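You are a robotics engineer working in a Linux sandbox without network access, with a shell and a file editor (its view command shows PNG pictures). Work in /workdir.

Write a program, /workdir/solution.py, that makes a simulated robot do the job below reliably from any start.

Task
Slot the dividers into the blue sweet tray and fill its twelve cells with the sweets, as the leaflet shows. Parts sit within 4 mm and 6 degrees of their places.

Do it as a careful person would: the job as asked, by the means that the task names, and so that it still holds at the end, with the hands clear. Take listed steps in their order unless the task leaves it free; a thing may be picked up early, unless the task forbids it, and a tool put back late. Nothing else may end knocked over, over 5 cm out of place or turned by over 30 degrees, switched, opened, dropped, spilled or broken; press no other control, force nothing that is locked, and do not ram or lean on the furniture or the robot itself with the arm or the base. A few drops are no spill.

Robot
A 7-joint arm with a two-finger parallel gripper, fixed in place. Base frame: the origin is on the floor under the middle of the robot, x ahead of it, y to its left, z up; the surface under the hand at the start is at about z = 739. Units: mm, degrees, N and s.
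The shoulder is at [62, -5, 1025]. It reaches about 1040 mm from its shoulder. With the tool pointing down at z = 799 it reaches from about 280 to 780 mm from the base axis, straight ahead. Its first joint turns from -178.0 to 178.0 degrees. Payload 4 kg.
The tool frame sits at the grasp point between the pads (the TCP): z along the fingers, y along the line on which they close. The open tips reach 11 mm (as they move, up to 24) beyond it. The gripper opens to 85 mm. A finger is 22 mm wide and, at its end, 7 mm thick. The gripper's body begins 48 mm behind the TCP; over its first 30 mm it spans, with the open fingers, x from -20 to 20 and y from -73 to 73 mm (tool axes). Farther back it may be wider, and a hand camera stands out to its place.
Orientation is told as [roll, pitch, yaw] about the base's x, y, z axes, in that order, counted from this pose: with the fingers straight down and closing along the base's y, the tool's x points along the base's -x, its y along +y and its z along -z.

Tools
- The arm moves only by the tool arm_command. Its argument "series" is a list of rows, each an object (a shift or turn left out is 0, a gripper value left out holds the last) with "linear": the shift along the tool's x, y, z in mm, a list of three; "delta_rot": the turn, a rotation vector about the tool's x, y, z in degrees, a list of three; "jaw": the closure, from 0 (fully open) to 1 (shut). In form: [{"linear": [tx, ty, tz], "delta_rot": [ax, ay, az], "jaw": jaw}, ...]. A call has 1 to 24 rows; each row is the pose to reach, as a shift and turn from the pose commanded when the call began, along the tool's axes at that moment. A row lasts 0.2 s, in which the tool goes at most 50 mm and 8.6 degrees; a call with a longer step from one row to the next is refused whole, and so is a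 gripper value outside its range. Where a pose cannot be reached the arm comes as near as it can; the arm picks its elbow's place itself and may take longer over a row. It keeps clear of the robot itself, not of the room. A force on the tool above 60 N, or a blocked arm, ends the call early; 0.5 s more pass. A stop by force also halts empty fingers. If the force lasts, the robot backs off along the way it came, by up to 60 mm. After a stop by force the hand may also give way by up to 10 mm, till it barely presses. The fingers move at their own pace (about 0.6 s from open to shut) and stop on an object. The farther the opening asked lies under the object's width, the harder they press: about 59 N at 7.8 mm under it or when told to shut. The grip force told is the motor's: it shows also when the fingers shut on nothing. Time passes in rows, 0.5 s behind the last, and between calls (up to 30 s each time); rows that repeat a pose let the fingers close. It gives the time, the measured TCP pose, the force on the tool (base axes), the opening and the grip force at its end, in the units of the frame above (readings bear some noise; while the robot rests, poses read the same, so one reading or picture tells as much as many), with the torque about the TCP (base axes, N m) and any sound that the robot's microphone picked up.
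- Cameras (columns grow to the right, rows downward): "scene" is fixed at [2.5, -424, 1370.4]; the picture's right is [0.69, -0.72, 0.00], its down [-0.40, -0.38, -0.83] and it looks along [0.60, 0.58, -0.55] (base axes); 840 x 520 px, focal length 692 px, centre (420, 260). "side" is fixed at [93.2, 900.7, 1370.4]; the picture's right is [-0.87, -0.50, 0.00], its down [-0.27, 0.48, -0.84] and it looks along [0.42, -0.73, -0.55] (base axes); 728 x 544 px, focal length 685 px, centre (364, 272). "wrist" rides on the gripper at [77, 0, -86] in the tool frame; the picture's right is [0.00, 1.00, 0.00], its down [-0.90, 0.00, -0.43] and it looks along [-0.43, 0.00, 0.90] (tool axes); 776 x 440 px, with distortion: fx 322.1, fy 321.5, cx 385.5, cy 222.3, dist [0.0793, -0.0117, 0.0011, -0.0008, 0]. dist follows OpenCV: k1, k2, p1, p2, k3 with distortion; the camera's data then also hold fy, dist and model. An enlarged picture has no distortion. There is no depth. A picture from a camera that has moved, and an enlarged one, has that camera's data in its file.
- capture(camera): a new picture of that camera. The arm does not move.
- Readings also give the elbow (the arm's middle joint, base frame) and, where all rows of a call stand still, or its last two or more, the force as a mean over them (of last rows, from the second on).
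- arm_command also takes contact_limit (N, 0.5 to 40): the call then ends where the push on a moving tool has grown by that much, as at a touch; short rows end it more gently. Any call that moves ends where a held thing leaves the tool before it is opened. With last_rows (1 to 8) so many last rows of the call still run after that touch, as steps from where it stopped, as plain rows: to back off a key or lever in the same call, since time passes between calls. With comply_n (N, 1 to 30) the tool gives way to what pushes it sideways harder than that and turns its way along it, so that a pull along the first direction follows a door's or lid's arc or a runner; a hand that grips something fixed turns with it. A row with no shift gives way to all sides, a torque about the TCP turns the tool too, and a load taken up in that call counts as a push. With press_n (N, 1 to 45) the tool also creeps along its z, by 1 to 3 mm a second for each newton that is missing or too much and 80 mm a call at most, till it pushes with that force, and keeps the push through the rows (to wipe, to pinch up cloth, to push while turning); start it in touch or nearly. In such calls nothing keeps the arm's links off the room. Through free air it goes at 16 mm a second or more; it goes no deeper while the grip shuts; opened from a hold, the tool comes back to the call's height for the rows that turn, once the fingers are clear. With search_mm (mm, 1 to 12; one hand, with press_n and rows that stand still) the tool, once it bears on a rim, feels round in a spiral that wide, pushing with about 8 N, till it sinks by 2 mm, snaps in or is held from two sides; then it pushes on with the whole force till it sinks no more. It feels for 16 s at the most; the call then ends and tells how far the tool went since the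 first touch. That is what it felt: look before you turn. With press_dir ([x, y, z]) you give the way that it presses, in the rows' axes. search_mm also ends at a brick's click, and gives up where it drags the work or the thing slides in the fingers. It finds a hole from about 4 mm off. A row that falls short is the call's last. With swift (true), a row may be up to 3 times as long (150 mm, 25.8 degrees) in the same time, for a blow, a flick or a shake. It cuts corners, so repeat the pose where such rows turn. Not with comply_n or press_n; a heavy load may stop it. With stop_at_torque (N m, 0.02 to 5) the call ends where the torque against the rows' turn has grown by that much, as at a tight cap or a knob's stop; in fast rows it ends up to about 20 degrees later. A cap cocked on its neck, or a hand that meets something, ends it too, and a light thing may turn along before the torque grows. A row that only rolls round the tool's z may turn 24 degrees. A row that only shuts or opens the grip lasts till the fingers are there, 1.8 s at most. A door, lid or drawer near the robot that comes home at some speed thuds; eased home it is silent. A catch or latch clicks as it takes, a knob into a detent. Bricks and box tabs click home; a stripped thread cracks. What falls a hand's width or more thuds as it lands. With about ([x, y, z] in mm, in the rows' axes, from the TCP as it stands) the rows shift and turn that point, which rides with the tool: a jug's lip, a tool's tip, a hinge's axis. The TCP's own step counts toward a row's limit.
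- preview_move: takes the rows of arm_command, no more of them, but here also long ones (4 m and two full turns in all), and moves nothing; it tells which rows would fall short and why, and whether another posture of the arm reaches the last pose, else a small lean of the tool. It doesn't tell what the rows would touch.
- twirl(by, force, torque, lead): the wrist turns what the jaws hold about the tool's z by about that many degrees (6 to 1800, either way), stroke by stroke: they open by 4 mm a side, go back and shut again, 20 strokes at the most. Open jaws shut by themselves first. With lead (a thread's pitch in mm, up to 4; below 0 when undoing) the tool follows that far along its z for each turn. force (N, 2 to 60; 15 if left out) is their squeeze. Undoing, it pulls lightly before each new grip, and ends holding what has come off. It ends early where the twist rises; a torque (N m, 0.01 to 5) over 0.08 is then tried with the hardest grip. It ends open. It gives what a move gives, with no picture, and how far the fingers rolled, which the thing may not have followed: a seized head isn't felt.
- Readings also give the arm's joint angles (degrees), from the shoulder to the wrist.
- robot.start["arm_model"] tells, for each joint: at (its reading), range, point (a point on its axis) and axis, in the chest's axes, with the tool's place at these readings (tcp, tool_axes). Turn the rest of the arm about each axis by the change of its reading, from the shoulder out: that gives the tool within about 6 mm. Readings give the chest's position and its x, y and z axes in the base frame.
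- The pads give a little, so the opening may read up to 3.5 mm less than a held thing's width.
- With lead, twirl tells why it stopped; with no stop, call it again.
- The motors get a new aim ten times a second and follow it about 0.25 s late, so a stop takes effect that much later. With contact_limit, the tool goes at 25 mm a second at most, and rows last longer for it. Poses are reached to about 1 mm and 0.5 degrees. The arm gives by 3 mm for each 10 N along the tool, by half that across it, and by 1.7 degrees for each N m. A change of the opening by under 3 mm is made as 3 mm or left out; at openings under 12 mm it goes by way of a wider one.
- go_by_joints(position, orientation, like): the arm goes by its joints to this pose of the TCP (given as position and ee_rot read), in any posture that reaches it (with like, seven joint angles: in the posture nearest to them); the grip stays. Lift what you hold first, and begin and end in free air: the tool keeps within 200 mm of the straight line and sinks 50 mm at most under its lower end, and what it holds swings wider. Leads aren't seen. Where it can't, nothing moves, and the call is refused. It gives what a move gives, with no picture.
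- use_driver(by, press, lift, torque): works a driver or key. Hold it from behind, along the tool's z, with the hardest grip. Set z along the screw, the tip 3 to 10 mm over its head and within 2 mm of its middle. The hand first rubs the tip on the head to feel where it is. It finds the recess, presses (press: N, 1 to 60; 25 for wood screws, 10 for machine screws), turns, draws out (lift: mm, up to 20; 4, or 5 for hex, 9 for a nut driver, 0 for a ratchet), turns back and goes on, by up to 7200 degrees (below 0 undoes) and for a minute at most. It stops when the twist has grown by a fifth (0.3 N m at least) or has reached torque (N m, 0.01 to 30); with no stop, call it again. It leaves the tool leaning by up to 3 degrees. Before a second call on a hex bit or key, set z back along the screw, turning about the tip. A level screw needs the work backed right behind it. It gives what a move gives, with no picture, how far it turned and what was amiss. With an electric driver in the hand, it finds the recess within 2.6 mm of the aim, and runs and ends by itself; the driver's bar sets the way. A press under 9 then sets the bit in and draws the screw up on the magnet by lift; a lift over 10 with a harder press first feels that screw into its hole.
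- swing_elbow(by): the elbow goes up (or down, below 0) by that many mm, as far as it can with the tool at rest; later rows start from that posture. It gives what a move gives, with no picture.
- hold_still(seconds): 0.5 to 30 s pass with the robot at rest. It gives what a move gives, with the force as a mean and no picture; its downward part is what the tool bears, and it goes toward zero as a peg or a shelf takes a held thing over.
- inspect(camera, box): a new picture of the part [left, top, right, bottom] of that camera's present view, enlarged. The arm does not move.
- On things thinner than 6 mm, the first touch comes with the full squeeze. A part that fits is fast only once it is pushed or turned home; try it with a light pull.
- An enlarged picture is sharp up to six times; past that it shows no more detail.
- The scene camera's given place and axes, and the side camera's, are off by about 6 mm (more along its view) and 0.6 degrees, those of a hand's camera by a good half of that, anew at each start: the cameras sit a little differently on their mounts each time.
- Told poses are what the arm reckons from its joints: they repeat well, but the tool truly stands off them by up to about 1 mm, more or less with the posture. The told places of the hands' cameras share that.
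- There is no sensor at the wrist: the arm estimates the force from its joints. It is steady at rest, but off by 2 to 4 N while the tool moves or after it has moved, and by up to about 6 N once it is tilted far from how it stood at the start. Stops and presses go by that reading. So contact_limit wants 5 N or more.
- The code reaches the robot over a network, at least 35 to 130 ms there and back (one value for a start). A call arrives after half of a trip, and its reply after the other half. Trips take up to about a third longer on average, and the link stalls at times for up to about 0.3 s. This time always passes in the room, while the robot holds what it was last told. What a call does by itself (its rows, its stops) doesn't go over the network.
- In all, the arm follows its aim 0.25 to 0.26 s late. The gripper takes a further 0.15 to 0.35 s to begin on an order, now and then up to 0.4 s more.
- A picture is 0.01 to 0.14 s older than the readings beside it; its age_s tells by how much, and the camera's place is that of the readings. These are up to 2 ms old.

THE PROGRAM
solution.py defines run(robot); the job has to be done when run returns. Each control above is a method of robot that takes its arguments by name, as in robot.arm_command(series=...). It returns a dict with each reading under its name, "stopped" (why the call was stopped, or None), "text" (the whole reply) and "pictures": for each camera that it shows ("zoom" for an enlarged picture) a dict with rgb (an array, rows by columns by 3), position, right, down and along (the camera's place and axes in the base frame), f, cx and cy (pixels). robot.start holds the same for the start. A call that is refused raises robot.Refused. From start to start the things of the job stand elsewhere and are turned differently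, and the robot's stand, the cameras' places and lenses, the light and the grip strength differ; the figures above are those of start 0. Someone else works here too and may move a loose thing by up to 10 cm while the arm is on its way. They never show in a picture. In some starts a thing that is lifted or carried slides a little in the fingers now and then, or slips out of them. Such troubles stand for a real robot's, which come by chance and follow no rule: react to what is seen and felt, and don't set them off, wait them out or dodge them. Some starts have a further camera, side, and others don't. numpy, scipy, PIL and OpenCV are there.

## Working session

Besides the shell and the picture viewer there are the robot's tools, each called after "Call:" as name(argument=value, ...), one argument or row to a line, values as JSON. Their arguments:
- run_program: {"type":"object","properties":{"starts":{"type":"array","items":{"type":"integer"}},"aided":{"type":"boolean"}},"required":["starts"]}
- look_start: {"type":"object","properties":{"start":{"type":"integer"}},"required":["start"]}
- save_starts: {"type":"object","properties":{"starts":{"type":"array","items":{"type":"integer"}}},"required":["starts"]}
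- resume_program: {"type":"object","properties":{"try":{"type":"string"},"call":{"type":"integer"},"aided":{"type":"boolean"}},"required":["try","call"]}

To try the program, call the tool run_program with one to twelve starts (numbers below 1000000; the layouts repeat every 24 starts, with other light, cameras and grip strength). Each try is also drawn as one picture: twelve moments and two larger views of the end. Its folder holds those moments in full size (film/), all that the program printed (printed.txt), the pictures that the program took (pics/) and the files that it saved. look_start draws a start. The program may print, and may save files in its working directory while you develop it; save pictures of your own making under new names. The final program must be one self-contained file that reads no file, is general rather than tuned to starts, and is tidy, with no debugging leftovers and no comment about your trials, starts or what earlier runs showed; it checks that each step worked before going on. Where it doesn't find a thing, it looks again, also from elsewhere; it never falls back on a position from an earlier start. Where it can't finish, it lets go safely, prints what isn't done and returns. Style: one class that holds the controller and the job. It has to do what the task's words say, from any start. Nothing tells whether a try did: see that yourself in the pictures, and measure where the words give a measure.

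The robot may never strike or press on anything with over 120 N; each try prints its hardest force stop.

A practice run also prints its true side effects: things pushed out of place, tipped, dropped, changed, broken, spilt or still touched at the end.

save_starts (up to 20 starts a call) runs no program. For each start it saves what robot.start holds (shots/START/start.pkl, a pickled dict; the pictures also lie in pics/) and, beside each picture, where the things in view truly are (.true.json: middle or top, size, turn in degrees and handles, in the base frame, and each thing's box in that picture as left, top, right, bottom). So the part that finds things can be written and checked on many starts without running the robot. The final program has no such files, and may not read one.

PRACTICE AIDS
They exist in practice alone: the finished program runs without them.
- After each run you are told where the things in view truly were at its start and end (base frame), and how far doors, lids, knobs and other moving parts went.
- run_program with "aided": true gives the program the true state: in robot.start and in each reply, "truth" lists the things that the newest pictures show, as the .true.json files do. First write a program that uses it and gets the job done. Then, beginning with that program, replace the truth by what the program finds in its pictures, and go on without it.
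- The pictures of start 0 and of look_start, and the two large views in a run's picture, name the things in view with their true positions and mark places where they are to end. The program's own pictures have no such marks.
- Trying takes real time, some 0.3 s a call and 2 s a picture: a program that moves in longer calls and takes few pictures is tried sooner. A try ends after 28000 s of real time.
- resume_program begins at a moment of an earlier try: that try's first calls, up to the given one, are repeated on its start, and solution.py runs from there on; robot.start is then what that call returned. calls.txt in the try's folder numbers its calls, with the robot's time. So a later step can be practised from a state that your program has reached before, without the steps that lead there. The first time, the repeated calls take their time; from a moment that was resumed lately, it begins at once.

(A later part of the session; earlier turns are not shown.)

Call:
run_program(
  starts=[11,4,3],
  aided=true,
)

```text
start 11: the program ran to its end; ended at 215 s after 135 calls; force stops 0; side effects: sweet3 broken; picture: runs/020_start11/film.png
truly, at the start (base frame, mm): blue sweet tray middle [495.0, 429.0, 761.0], turned -50.0 degrees; long divider middle [373.0, 302.0, 765.0], turned -49.0 degrees; long divider middle [394.0, 321.0, 765.0], turned -49.0 degrees; short divider middle [307.0, 245.0, 765.0], turned -49.0 degrees; short divider middle [329.0, 264.0, 765.0], turned -49.0 degrees; short divider middle [351.0, 283.0, 765.0], turned -49.0 degrees; coconut tart middle [368.0, 554.0, 757.0], turned -177.0 degrees; coconut drop middle [172.0, 535.0, 760.0], turned 151.0 degrees; pink coconut square middle [351.0, 707.0, 760.0],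 turned 51.0 degrees; coconut tart middle [422.0, 647.0, 757.0], turned 22.0 degrees; pink coconut square middle [252.0, 549.0, 760.0], turned -56.0 degrees; tamarind ball middle [269.0, 459.0, 761.0], turned 93.0 degrees; tamarind ball middle [540.0, 47.0, 761.0], turned 167.0 degrees; pink coconut square middle [439.0, 142.0, 760.0], turned -124.0 degrees; coconut tart middle [648.0, 201.0, 757.0], turned -142.0 degrees; pink coconut square middle [609.0, 281.0, 760.0], turned 52.0 degrees
truly, at the end (base frame, mm): blue sweet tray middle [495.0, 429.0, 761.0], turned -50.0 degrees; long divider middle [373.0, 302.0, 765.0], turned -49.0 degrees; long divider middle [394.0, 321.0, 765.0], turned -49.0 degrees; short divider middle [307.0, 245.0, 765.0], turned -49.0 degrees; short divider middle [329.0, 264.0, 765.0], turned -49.0 degrees; short divider middle [351.0, 283.0, 765.0], turned -49.0 degrees; coconut tart middle [368.0, 554.0, 757.0], turned -180.0 degrees; coconut drop middle [172.0, 535.0, 760.0], turned 151.0 degrees; pink coconut square middle [351.0, 707.0, 760.0], turned 51.0 degrees; coconut tart middle [423.0, 648.0, 757.0], turned 19.0 degrees; pink coconut square middle [252.0, 549.0, 760.0], turned -56.0 degrees; tamarind ball middle [269.0, 459.0, 761.0], turned 93.0 degrees; tamarind ball middle [540.0, 47.0, 761.0], turned 167.0 degrees; pink coconut square middle [439.0, 142.0, 760.0], turned -124.0 degrees; coconut tart middle [649.0, 201.0, 757.0], turned -143.0 degrees; pink coconut square middle [609.0, 281.0, 760.0], turned 52.0 degrees
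real 155 cpu 2

start 4: the program ran to its end; ended at 208 s after 135 calls; force stops 0; side effects: none; picture: runs/020_start4/film.png
truly, at the start (base frame, mm): blue sweet tray middle [654.0, 291.0, 749.0], turned -62.0 degrees; long divider middle [500.0, 222.0, 753.0], turned -56.0 degrees; long divider middle [524.0, 238.0, 753.0], turned -56.0 degrees; short divider middle [427.0, 173.0, 753.0], turned -56.0 degrees; short divider middle [452.0, 190.0, 753.0], turned -56.0 degrees; short divider middle [476.0, 206.0, 753.0], turned -56.0 degrees; coconut tart middle [383.0, 497.0, 745.0], turned -155.0 degrees; coconut drop middle [559.0, 559.0, 748.0], turned 78.0 degrees; pink coconut square middle [579.0, 458.0, 748.0], turned -64.0 degrees; coconut tart middle [453.0, 539.0, 745.0], turned -12.0 degrees; pink coconut square middle [360.0, 366.0, 748.0], turned -93.0 degrees; tamarind ball middle [410.0, 422.0, 749.0], turned 114.0 degrees; tamarind ball middle [504.0, 64.0, 749.0], turned -79.0 degrees; pink coconut square middle [785.0, 113.0, 748.0], turned -154.0 degrees; coconut tart middle [861.0, 255.0, 745.0], turned 66.0 degrees; pink coconut square middle [669.0, 7.0, 748.0], turned 104.0 degrees
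truly, at the end (base frame, mm): blue sweet tray middle [654.0, 291.0, 749.0], turned -62.0 degrees; long divider middle [500.0, 222.0, 753.0], turned -56.0 degrees; long divider middle [524.0, 238.0, 753.0], turned -56.0 degrees; short divider middle [427.0, 173.0, 753.0], turned -56.0 degrees; short divider middle [452.0, 190.0, 753.0], turned -56.0 degrees; short divider middle [476.0, 206.0, 753.0], turned -56.0 degrees; coconut tart middle [383.0, 497.0, 745.0], turned -155.0 degrees; coconut drop middle [559.0, 559.0, 748.0], turned 78.0 degrees; pink coconut square middle [579.0, 458.0, 748.0], turned -64.0 degrees; coconut tart middle [453.0, 540.0, 745.0], turned -13.0 degrees; pink coconut square middle [360.0, 366.0, 748.0], turned -93.0 degrees; tamarind ball middle [410.0, 422.0, 749.0], turned 114.0 degrees; tamarind ball middle [504.0, 64.0, 749.0], turned -79.0 degrees; pink coconut square middle [785.0, 113.0, 748.0], turned -154.0 degrees; coconut tart middle [862.0, 256.0, 745.0], turned 63.0 degrees; pink coconut square middle [669.0, 7.0, 748.0], turned 104.0 degrees
real 149 cpu 2

start 3: the program ran to its end; ended at 207 s after 135 calls; force stops 0; side effects: none; picture: runs/020_start3/film.png
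truly, at the start (base frame, mm): blue sweet tray middle [720.0, 56.0, 764.0], turned -103.0 degrees; long divider middle [561.0, 98.0, 768.0], turned -98.0 degrees; long divider middle [590.0, 94.0, 768.0], turned -98.0 degrees; short divider middle [475.0, 110.0, 768.0], turned -98.0 degrees; short divider middle [504.0, 106.0, 768.0], turned -98.0 degrees; short divider middle [532.0, 102.0, 768.0], turned -98.0 degrees; coconut tart middle [637.0, 249.0, 760.0], turned -9.0 degrees; coconut drop middle [893.0, 319.0, 763.0], turned -33.0 degrees; pink coconut square middle [511.0, 232.0, 762.0], turned -11.0 degrees; coconut tart middle [546.0, 328.0, 760.0], turned 169.0 degrees; pink coconut square middle [552.0, 393.0, 762.0], turned -3.0 degrees; tamarind ball middle [750.0, 306.0, 764.0], turned 163.0 degrees; tamarind ball middle [784.0, -138.0, 764.0], turned 104.0 degrees; pink coconut square middle [676.0, -255.0, 762.0], turned 128.0 degrees; coconut tart middle [529.0, -109.0, 760.0], turned 90.0 degrees; pink coconut square middle [516.0, -217.0, 762.0], turned -70.0 degrees
truly, at the end (base frame, mm): blue sweet tray middle [720.0, 56.0, 764.0], turned -103.0 degrees; long divider middle [561.0, 98.0, 768.0], turned -98.0 degrees; long divider middle [590.0, 94.0, 768.0], turned -98.0 degrees; short divider middle [475.0, 110.0, 768.0], turned -98.0 degrees; short divider middle [504.0, 106.0, 768.0], turned -98.0 degrees; short divider middle [532.0, 102.0, 768.0], turned -98.0 degrees; coconut tart middle [637.0, 249.0, 760.0], turned -7.0 degrees; coconut drop middle [893.0, 319.0, 763.0], turned -33.0 degrees; pink coconut square middle [511.0, 232.0, 762.0], turned -11.0 degrees; coconut tart middle [546.0, 329.0, 760.0], turned 169.0 degrees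; pink coconut square middle [552.0, 393.0, 762.0], turned -3.0 degrees; tamarind ball middle [750.0, 306.0, 764.0], turned 163.0 degrees; tamarind ball middle [784.0, -138.0, 764.0], turned 104.0 degrees; pink coconut square middle [676.0, -255.0, 762.0], turned 128.0 degrees; coconut tart middle [529.0, -109.0, 760.0], turned 90.0 degrees; pink coconut square middle [516.0, -217.0, 762.0], turned -70.0 degrees
real 157 cpu 2
```

```bash
cd /workdir/runs; cat 020_start{11,4,3}/exp.txt
```

```text
[45, 42, 39]
  45.2/0.1 42.4/0.6 38.4/0.7 up 38.4/0.8 38.4/0.8 7
  45.2/0.0 42.4/0.4 38.4/1.2 up 38.8/0.5 38.8/0.3 7
  45.6/0.0 42.8/0.2 38.8/0.0! up 38.8/0.1 38.8/0.3 8
  44.8/0.1 41.6/0.1 38.8/0.1 up 38.8/0.3 38.8/0.5 8
  44.8/0.0 42.0/0.0 38.8/0.2 up 38.8/0.3 38.8/0.2 8
[46.5, 43.5, 40.5, 37.5]
  46.8/0.0 44.0/0.1 38.8/1.1 38.8/1.0 up 38.4/0.5 38.4/0.4 7
  46.4/0.1 43.6/0.0 40.4/0.6 38.0/1.4 up 38.0/0.7 38.0/0.9 7
  46.8/0.0 43.6/0.1 40.8/1.2 37.6/0.0! up 38.0/0.1 38.0/0.3 8
  46.8/0.1 43.6/0.0 40.8/0.1 38.0/0.8 up 38.0/0.2 38.0/0.4 8
  46.8/0.0 44.0/0.1 40.8/0.0 29.6/5.0 up 38.4/0.1! 38.4/0.0 0
[44.5, 41]
  44.4/0.0 40.0/0.2 up 40.8/0.3! 40.8/0.4 6
  44.8/0.1 40.8/0.4 up 40.8/0.6 40.8/0.4 7
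  44.8/0.0 40.8/0.7 up 40.8/0.5 40.8/0.8 8
  44.8/0.0 40.8/0.1 up 40.8/0.7 40.8/0.1 8
  44.8/0.0 41.2/0.2 up 41.2/0.2 41.2/0.8 8
[45, 42, 39]
  45.3/0.1 42.5/0.3 38.4/1.1 up 38.4/0.8 38.4/0.4 8
  45.3/0.0 40.0/0.4 40.0/0.7 up 40.0/0.4 40.0/0.0 7
  45.3/0.0 42.5/0.7 39.1/1.2 up 39.1/0.0! 39.1/0.2 8
  45.3/0.0 42.5/0.4 38.8/1.6 up 38.4/0.4 38.4/0.4 7
  45.3/0.0 40.3/0.6 39.1/1.0 up 39.1/0.3! 39.1/0.4 7
[46.5, 43.5, 40.5, 37.5]
  46.5/0.1 43.1/0.1 40.3/0.1 37.5/0.8 up 37.5/1.1 37.5/0.5 7
  46.5/0.0 43.1/0.1 40.3/0.2 37.5/0.9 up 37.5/0.9 37.5/0.5 7
  46.5/0.1 43.7/0.0 40.9/0.1 38.1/1.1 up 38.1/0.3 38.1/0.5 7
  46.8/0.2 43.7/0.0 40.9/0.5 37.2/0.7 up 37.2/0.6 37.2/0.7 7
  46.8/0.0 44.0/0.0 38.8/0.6 38.8/1.1 up 38.4/0.8 38.4/0.4 7
[44.5, 41]
  44.3/0.1 41.2/0.1! up 41.5/0.1! 41.5/0.6 7
  44.3/0.0 41.5/0.8 up 41.5/0.5 41.5/0.4 8
  44.3/0.0 41.5/0.3 up 41.5/0.6 41.5/0.5 8
  44.3/0.0 39.1/1.0 up 39.1/0.2 39.1/0.4 7
  45.0/0.1 41.2/0.7 up 41.2/0.1 41.2/0.7 7
[45, 42, 39]
  45.2/0.0 42.4/0.7 39.1/1.2 up 38.8/1.9 38.8/1.8 7
  45.6/0.1 42.8/0.5 39.1/1.7 up 39.1/1.8 39.1/1.3 6
  44.8/0.0 42.0/0.3 39.5/1.3 up 39.5/1.6 39.5/0.6 7
  45.2/0.1 42.4/0.0 38.8/2.1 up 38.8/1.7 38.8/1.2 7
  45.6/0.1 42.4/0.1 39.1/2.3 up 39.1/1.5 39.1/1.1 7
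[46.5, 43.5, 40.5, 37.5]
  46.4/0.1 43.5/0.2 40.9/1.0 37.6/2.6 up 37.6/2.4 37.6/3.3 7
  46.7/0.1 44.1/0.0 40.5/1.6 38.0/2.5 up 38.0/3.0 38.0/2.5 7
  46.4/0.1 43.5/0.2 40.1/1.1 37.6/2.9 up 37.6/2.3 37.6/2.4 7
  47.1/0.0 44.1/0.1 40.9/1.7 38.4/2.7 up 38.0/2.8 38.4/2.0 7
  46.7/0.1 43.5/0.5 40.5/1.4 38.0/2.2 up 38.0/2.0 38.0/2.4 6
[44.5, 41]
  44.5/0.2 41.6/0.5 up 41.6/0.4 41.6/0.2 7
  44.5/0.1 41.6/0.3 up 41.6/0.4 41.6/0.6 8
  44.5/0.0 41.6/0.8 up 41.6/0.7 41.6/0.7 7
  44.5/0.2 41.6/0.7 up 41.6/0.7 41.6/0.1 8
  44.5/0.1 40.9/0.8 up 40.9/0.3 40.9/0.6 7
```

```bash
cd /workdir && ls dev && ls && sed -n 1,330p dev/main.py
```

```text
L
__pycache__
a.png
b.png
c.png
cl.py
collect.py
dbg.py
ds.py
e1.py
e2.py
e3.py
e4.py
e5.py
ed.py
ev.py
gr.py
idx.py
lib.py
lib2.py
main.py
main_v1.py
mont.py
reach.py
rv.py
scene0.png
scene1.png
scene2.png
scene3.png
slide.py
t.py
t_cal.py
t_det.py
t_div.py
t_feat.py
t_fit.py
t_m.py
t_m2.py
t_pad.py
t_rel.py
t_show.py
t_sq.py
tile.py
vis.py
whole.py
data
dev
pics
runs
shots
solution.py
start0
"""Slots the dividers into the blue sweet tray and fills its cells as the leaflet shows.

Lengths are in mm and angles in degrees. A hand pose is [x, y, z, heading, lean]: the
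heading is the side on which the wrist camera stands, the lean swings the fingertips
toward that side, and the jaws always close along a level line.
"""
from itertools import product

import cv2
import numpy as np
from scipy import ndimage
from scipy.optimize import least_squares
from scipy.spatial import cKDTree
from scipy.spatial.transform import Rotation

UP = np.array([0.0, 0.0, 1.0])

# The robot.
SHOULDER = np.array([60.0, 0.0, 1025.0])
UPPER_ARM, FOREARM, WRIST_TO_TCP = 420.8, 314.4, 309.5
NEAREST, FARTHEST, LEAST_BEND = 262.0, 722.0, 13.0
CAMERA = np.array([77.0, 0.0, -86.0])
WIDE_OPEN = 85.0
THIN_TIP = 6.0  # Only this much of a finger is thin enough to pass between a sweet and a divider.
ROUGH_TABLE = 739.0

# The tray, its dividers and their rack.
TRAY_HALF = np.array([125.0, 94.5])
TRAY_HEIGHT, TRAY_FLOOR, RIM_RADIUS, CELL = 30.0, 3.5, 1.3, 61.0
LONG, SHORT, PLATE_HEIGHT = 242.0, 181.0, 28.0
GRID_TOP = TRAY_FLOOR + PLATE_HEIGHT
RACK, RACK_PITCH, RACK_TOP = (SHORT, SHORT, SHORT, LONG, LONG), 29.0, 33.0

# The leaflet: places in cell pitches to the right of and beyond the tray's middle, in order.
DIVIDERS = [(LONG, (0, 0.5)), (LONG, (0, -0.5)), (SHORT, (0, 0)), (SHORT, (-1, 0)), (SHORT, (1, 0))]
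FILLING = {
    "tart": [(-1.5, 1), (1.5, 1), (-1.5, -1), (1.5, -1)],
    "square": [(-0.5, 1), (-1.5, 0), (1.5, 0), (0.5, -1)],
    "drop": [(0.5, 1), (-0.5, -1)],
    "ball": [(-0.5, 0), (0.5, 0)],
}

# The sweets: width, height of the widest part, how far below that the pads take them,
# and the openings that hold them gently and that let them go inside a cell.
WIDTH = {"tart": 44.0, "square": 35.0, "drop": 41.0, "ball": 39.6}
RIM = {"tart": 18.5, "square": 28.0, "drop": 14.3, "ball": 14.0}
OVERLAP = {"tart": 8.0, "square": 8.0, "drop": 4.0, "ball": 4.0}
HOLD = {"tart": 38.0, "square": 32.8, "drop": 38.8, "ball": 37.4}
LET_GO = {"tart": 46.0, "square": 39.0, "drop": 44.0, "ball": 43.0}
NUDGE_LEVEL = {"tart": 18.0, "square": 26.5, "drop": 22.0, "ball": 25.5}
SQUARE_HALF = 17.1
CARRY, RELAY_COST = 42.0, 50.0

# Colours are weights on the logarithms of red, green and blue.
BRIGHT, PALE, RED, PINK, VIOLET = (1 / 3, 1 / 3, 1 / 3), (-1, 0, 1), (1, -1, 0), (0.5, -1, 0.5), (0, -1, 1)
GREEN, YELLOW = (-0.5, 1, -0.5), (0.5, 0.5, -0.3)
# A sweet's clearest outline from above: its colour, radius and height. The drop's is a thin line.
OUTLINES = {"tart": (PALE, 15.5, 18.0), "square": (PINK, SQUARE_HALF, 26.0),
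            "drop": (YELLOW, 21.0, 14.3), "ball": (GREEN, 20.3, 14.0)}
# A sweet's marks: a colour, two radii to compare it on, and the contrasts that score 0 and 1.
MARKS = {
    "tart": [(PALE, 12, 17, 0.05, 0.4), (RED, 19.5, 12, 0, 0.15), (PALE, 11, None, -0.6, -0.25),
             (BRIGHT, 12, 18.5, 0, 0.15), (BRIGHT, 2, 13, -0.2, -0.05)],
    "square": [(PINK, 14, 27, 0, 0.12), (VIOLET, 11, None, -0.28, -0.02), (RED, 13, None, 0, 0.25),
               (BRIGHT, 4, 21, -0.2, 0.02), (BRIGHT, 13, None, 4.3, 4.8), (BRIGHT, 14, 3, -0.25, -0.08)],
    "drop": [(PINK, 11, 19.5, 0, 0.22), (BRIGHT, None, 14.5, -5.1, -4.7), (RED, 15, 20, -0.06, 0.1),
             (PINK, 5, 18, 0, 0.18), (BRIGHT, 5, 17.5, -0.25, 0.1), (RED, 9, None, 0.05, 0.25)],
    "ball": [(BRIGHT, 11, 18, 0.3, 0.7), (RED, 11, 17, -0.11, 0.08), (BRIGHT, 3, 18, 0.3, 0.7),
             (BRIGHT, 9, None, 4.2, 4.7)],
}


# ---------------------------------------------------------------- geometry

def unit(angle):
    angle = np.radians(angle)
    return np.stack([np.cos(angle), np.sin(angle), np.zeros_like(angle)], -1)


def bearing(vector):
    return float(np.degrees(np.arctan2(vector[1], vector[0])))


def wrap(angle, period=360.0):
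    return (angle + period / 2) % period - period / 2


def apart(a, b):
    return np.linalg.norm((np.asarray(a)[..., :2] - b[:2]), axis=-1)


def tool_axes(heading, lean):
    return Rotation.from_euler("ZY", [heading, -lean], degrees=True).as_matrix() * [1, -1, -1]


def pose_at(point, heading, lean, spot):
    """The hand pose that puts a spot, given in tool axes, at a point."""
    return np.r_[point - tool_axes(heading, lean) @ spot, heading, lean]


def shifted(pose, shift):
    return pose + np.r_[shift, 0, 0]


def wrist_of(pose):
    return pose[:3] - WRIST_TO_TCP * tool_axes(*pose[3:])[:, 2] - SHOULDER


def wrist_bend(pose):
    """How much steeper the tool points than the forearm, with the elbow up."""
    wrist, tool = wrist_of(pose), tool_axes(*pose[3:])[:, 2]
    stretch = np.linalg.norm(wrist)
    forearm = np.arccos(np.clip((FOREARM ** 2 + stretch ** 2 - UPPER_ARM ** 2) / (2 * FOREARM * stretch), -1, 1))
    return np.degrees(np.arctan2(-tool[2], tool @ unit(bearing(wrist))) - forearm + np.arcsin(wrist[2] / stretch))


def beyond_reach(pose):
    stretch = np.linalg.norm(wrist_of(pose))
    return max(stretch - FARTHEST, NEAREST - stretch, 3 * (LEAST_BEND - wrist_bend(pose)), 0.0)


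def strain(pose):
    """The cost of working at a pose, and just above it, close to the limits of the arm."""
    twist = abs(wrap(pose[3] - bearing(wrist_of(pose))))
    return (6 * max(beyond_reach(pose), beyond_reach(shifted(pose, 35 * UP))) + 0.4 * max(25 - wrist_bend(pose), 0)
            + 0.06 * twist + 3 * max(twist - 115, 0))


def into_reach(pose, margin=8.0):
    """The pose, shifted level and with less lean where the arm could not take it otherwise."""
    for lean in np.linspace(pose[4], 0, 25):
        pose = np.r_[pose[:4], lean]
        wrist = wrist_of(pose)
        out = np.hypot(*wrist[:2])
        limits = np.sqrt(np.maximum(np.square([NEAREST + margin, FARTHEST - margin]) - wrist[2] ** 2, 0))
        reached = shifted(pose, unit(bearing(wrist)) * (np.clip(out, *limits) - out))
        if wrist_bend(reached) > LEAST_BEND + min(margin, 10) / 3:
            break
    return reached


def tip_reach(opening):
    return np.sqrt(57.15 ** 2 - (opening / 2 - 4.9) ** 2) - 32.7


def foot_in_hand(kind, lean):
    """Where a sweet's foot lies in tool axes when the lowest part of the pads holds its rim."""
    axes, tip = tool_axes(0, lean), tip_reach(HOLD[kind])
    pad = np.array([(x, 0, tip - z) for x in range(-11, 12) for z in range(16)]) @ axes.T
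    level = pad[:, 2].min() + OVERLAP[kind] + 0.06 * abs(lean)
    below = pad[pad[:, 2] < level, 0]
    return np.array([(below.min() + below.max()) / 2, 0, level - RIM[kind]]) @ axes


def span(sweet, pose):
    """A sweet's width between the jaws."""
    return WIDTH[sweet["kind"]] * (np.abs(unit(pose[3] - sweet["turn"])).sum() if sweet["kind"] == "square" else 1)


def clearance(pose, opening, points, load=None):
    """Least distance from the hand, and a sweet whose foot is at load, to any of the points."""
    w, tip = opening / 2, tip_reach(opening)
    boxes = np.array([[-11, w, tip - 38, 11, w + 7, tip], [-8, w, tip - 38, 8, w + 14, tip - THIN_TIP],
                      [-14, w, -45, 14, w + 15, tip - 37], [-10, w, -45, 10, w + 33, tip - 42],
                      [-20, 0, -80, 20, w / 2 + 53, -42], [-58, 0, -130, 40, 45, -78],
                      [40, 0, -115, 100, 30, -78], [-45, 0, -165, 75, 45, -125], [-60, 0, -380, 60, 60, -165]])
    axes = tool_axes(*pose[3:])
    points = points[apart(points, pose) < 300]
    local = (points - pose[:3]) @ axes
    local[:, 1] = np.abs(local[:, 1])
    gaps = np.maximum(np.maximum(boxes[:, :3] - local[:, None], local[:, None] - boxes[:, 3:]), 0)
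    least = np.sqrt((gaps ** 2).sum(-1).min(initial=1e4))
    if load is not None:
        foot = pose[:3] + axes @ load
        least = min(least, np.maximum(apart(points, foot) - 25, foot[2] - points[:, 2]).min(initial=100))
    return least


def crowding(room):
    """The cost of leaving the hand only so much room."""
    return 2 * max(12 - room, 0) + 30 * max(4 - room, 0)


def cheapest(options, surcharge):
    """The (cost, choice) that is cheapest once a surcharge, which is slow to reckon, is added."""
    best = np.inf, None
    for cost, choice in sorted(options, key=lambda option: option[0]):
        if cost < best[0]:
            best = min(best, (cost + surcharge(choice), choice), key=lambda option: option[0])
    return best


def steps(route, stride):
    """Poses along a route, about a stride apart and all within reach."""
    def divided(route, stride, turn):
        for a, b in zip(route, route[1:]):
            count = int(max(np.linalg.norm((b - a)[:3]) / stride, np.linalg.norm((b - a)[3:]) / turn)) + 1
            yield from np.linspace(a, b, count + 1)[1:]

    inner = [into_reach(pose, -10) for pose in divided(route, stride, 6)][:-1]
    return list(divided([route[0], *inner, route[-1]], 45, 8))


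def grid(centre, heading, half, step):
    """Level grid of points; its rows follow each other along the heading."""
    right, ahead = (np.arange(-size, size + step / 2, step) for size in half)
    return centre + right[None, :, None] * unit(heading - 90.0) + ahead[:, None, None] * unit(heading)


# ---------------------------------------------------------------- pictures

def project(view, points):
    local = (points - view["eye"]) @ view["axes"]
    depth = np.maximum(local[..., 2], 1e-3)
    x, y = local[..., 0] / depth, local[..., 1] / depth
    k1, k2, p1, p2, k3 = view["dist"]
    r2 = np.minimum(x * x + y * y, 2.5)
    radial = 1 + r2 * (k1 + r2 * (k2 + r2 * k3)) + 2 * np.clip(p1 * y + p2 * x, -0.05, 0.05)
    return np.stack([x * radial + p2 * r2, y * radial + p1 * r2], -1) * view["focal"] + view["centre"]


def sample(view, points):
    """The colours seen at points; NaN where they are out of view or behind the hand."""
    pixels = np.clip(project(view, points), -9, 9999).astype(np.float32)
    rows = pixels.reshape(-1, pixels.shape[-2], 2)
    return cv2.remap(view["rgb"], rows, None, cv2.INTER_LINEAR, borderValue=(np.nan,) * 3).reshape(points.shape)


def make_view(picture, mount=np.zeros(6)):
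    axes = Rotation.from_matrix(np.column_stack([picture[name] for name in ("right", "down", "along")]))
    return {"rgb": picture["rgb"].astype(np.float32),
            "eye": picture["position"] + axes.apply(mount[:3]),
            "axes": (axes * Rotation.from_rotvec(mount[3:], degrees=True)).as_matrix(),
            "focal": np.array([picture["f"], picture.get("fy", picture["f"])]),
            "centre": np.array([picture["cx"], picture["cy"]]) - 0.5,
            "dist": picture.get("dist", np.zeros(5))}


def blank_hand(view, position, axes, opening, margin):
    w, tip = opening / 2, tip_reach(opening)
    parts = ([(11, w, tip), (11, w + 7, tip), (8, w + 14, tip - THIN_TIP), (11, w, tip - 38), (11, w + 14, tip - 38)],
             [(14, w, tip - 36), (14, w + 29, tip - 36), (20, w / 2 + 56, -60), (20, 8, -60), (20, w, tip - 50)],
             [(20, 0, -49), (20, 40, -49), (20, 0, -60), (20, 40, -60)])
    hidden = np.zeros(view["rgb"].shape[:2], np.uint8)
    for part in parts:
        for side in (-1, 1):
            corners = [(face * (x + margin), side * (y + dy), z + margin)
                       for x, y, z in part for face in (-1, 1) for dy in (-margin, margin)]
            pixels = project(view, position + np.array(corners) @ axes.T)
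            cv2.fillConvexPoly(hidden, cv2.convexHull(pixels.round().astype(np.int32)), 1)
    view["rgb"][hidden > 0] = np.nan


def relief(views, table, heading):
    """Points on all that stands on the table, matched between views from one height."""
    eye, step = views[0]["eye"], 1.3
    lift = eye[2] - table
    points = grid(eye - lift * UP + 40 * unit(heading), heading, (330, 330), step)

    def detail(view):
        image = np.log(sample(view, points) + 25)
        return np.nan_to_num(cv2.GaussianBlur(image, (3, 3), 0.7) - cv2.GaussianBlur(image, (9, 9), 2.5))

    def power(a, b):
        return cv2.blur(cv2.transform(a * b, np.ones((1, 3))), (9, 9))

    first, others = detail(views[0]), [detail(view) for view in views[1:]]
    own = power(first, first)
    best, share = np.zeros_like(own), np.zeros_like(own)
    for parallax in np.arange(-0.75, 2.0, 0.02):
        match = 1.0
        for view, image in zip(views[1:], others):
            base = (view["eye"] - eye) * parallax / step
            shift = np.float32([[1, 0, base @ unit(heading - 90.0)], [0, 1, base @ unit(heading)]])
            moved = cv2.warpAffine(image, shift, own.shape[::-1])
            match = np.minimum(match, 2 * power(first, moved) / (own + power(moved, moved) + 1e-4))
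        share[match > best] = parallax / (1 + parallax)
        best = np.maximum(best, match)
    good = (best > 0.75) & (np.linalg.norm(first, axis=-1) > 0.08) & (share * lift > -15)
    return points[good] + (eye - points[good]) * share[good][:, None]


# ---------------------------------------------------------------- finding the tray

def blueness(rgb):
    return (rgb[..., 2] - rgb[..., 0]) / (rgb[..., 2] + rgb[..., 0] + 20)


def spot_tray(view, table):
    """Rough [x, y, table, heading] of the blue rectangle that has the tray's size, or None."""
    points = grid(np.array([SHOULDER[0] + 400, SHOULDER[1], table + TRAY_HEIGHT]), 0.0, (1000, 700), 2.0)
    blue = np.nan_to_num(blueness(sample(view, points)), nan=-1)
    least, tray = 60, None
    for level in (0.05, 0.12, 0.2, 0.3):
        mask = cv2.morphologyEx((blue > level).astype(np.uint8), cv2.MORPH_CLOSE, np.ones((5, 5)))
        for outline in cv2.findContours(mask, cv2.RETR_EXTERNAL, cv2.CHAIN_APPROX_SIMPLE)[0]:
            corners = points[outline[:, 0, 1], outline[:, 0, 0], :2].astype(np.float32)
            centre, size, angle = cv2.minAreaRect(corners)
            if min(size) < 150:
                continue
            fill = cv2.contourArea(cv2.convexHull(corners)) / np.prod(size)
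            misfit = np.abs(np.sort(size)[::-1] - 2 * TRAY_HALF - 10).max() + 200 * (1 - fill)
            if misfit < least:
                out = bearing(centre - SHOULDER[:2])
                least, tray = misfit, np.r_[centre, table, out + wrap(angle + 90 * (size[0] > size[1]) - out, 180)]
    return tray


def rim_rays(view, tray, reach):
    """Rays from the camera over the tray's outer rim, and the side that each grazes."""
    offsets = np.arange(-reach - 3, reach + 3.01, 0.25)
    rays, sides = [], []
    for side in range(4):
        normal, along = unit(tray[3] + 90.0 * side), unit(tray[3] + 90.0 * side + 90)
        half, length = TRAY_HALF[1 - side % 2], TRAY_HALF[side % 2]
        if (view["eye"] - tray[:3]) @ normal > half - 3:
            continue
        rim = tray[:3] + TRAY_HEIGHT * UP + half * normal + np.arange(9 - length, length - 8, 2.0)[:, None] * along
        rgb = sample(view, rim[:, None] + offsets[:, None] * normal)
        fall = -ndimage.gaussian_filter1d(rgb[..., 2] - rgb[..., 0], 2.0, axis=1, order=1, truncate=3)
        inner, outer = np.roll(blueness(rgb), 7, 1), np.roll(blueness(rgb), -10, 1)
        score = np.where((inner > 0.02) & (outer < 0.12) & (inner - outer > 0.12), np.nan_to_num(fall), 0)
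        rows, peak = np.arange(len(rim)), 12 + score[:, 12:-12].argmax(1)
        a, b, c = fall[rows, peak - 1], fall[rows, peak], fall[rows, peak + 1]
        good = (score[rows, peak] > 0.8) & (b >= a) & (b > c)
        shift = offsets[peak[good]] + 0.125 * (a - c)[good] / (a - 2 * b + c)[good]
        rays.append(rim[good] + shift[:, None] * normal - view["eye"])
        sides.append(np.full(good.sum(), side))
    return np.concatenate(rays), np.concatenate(sides)
```

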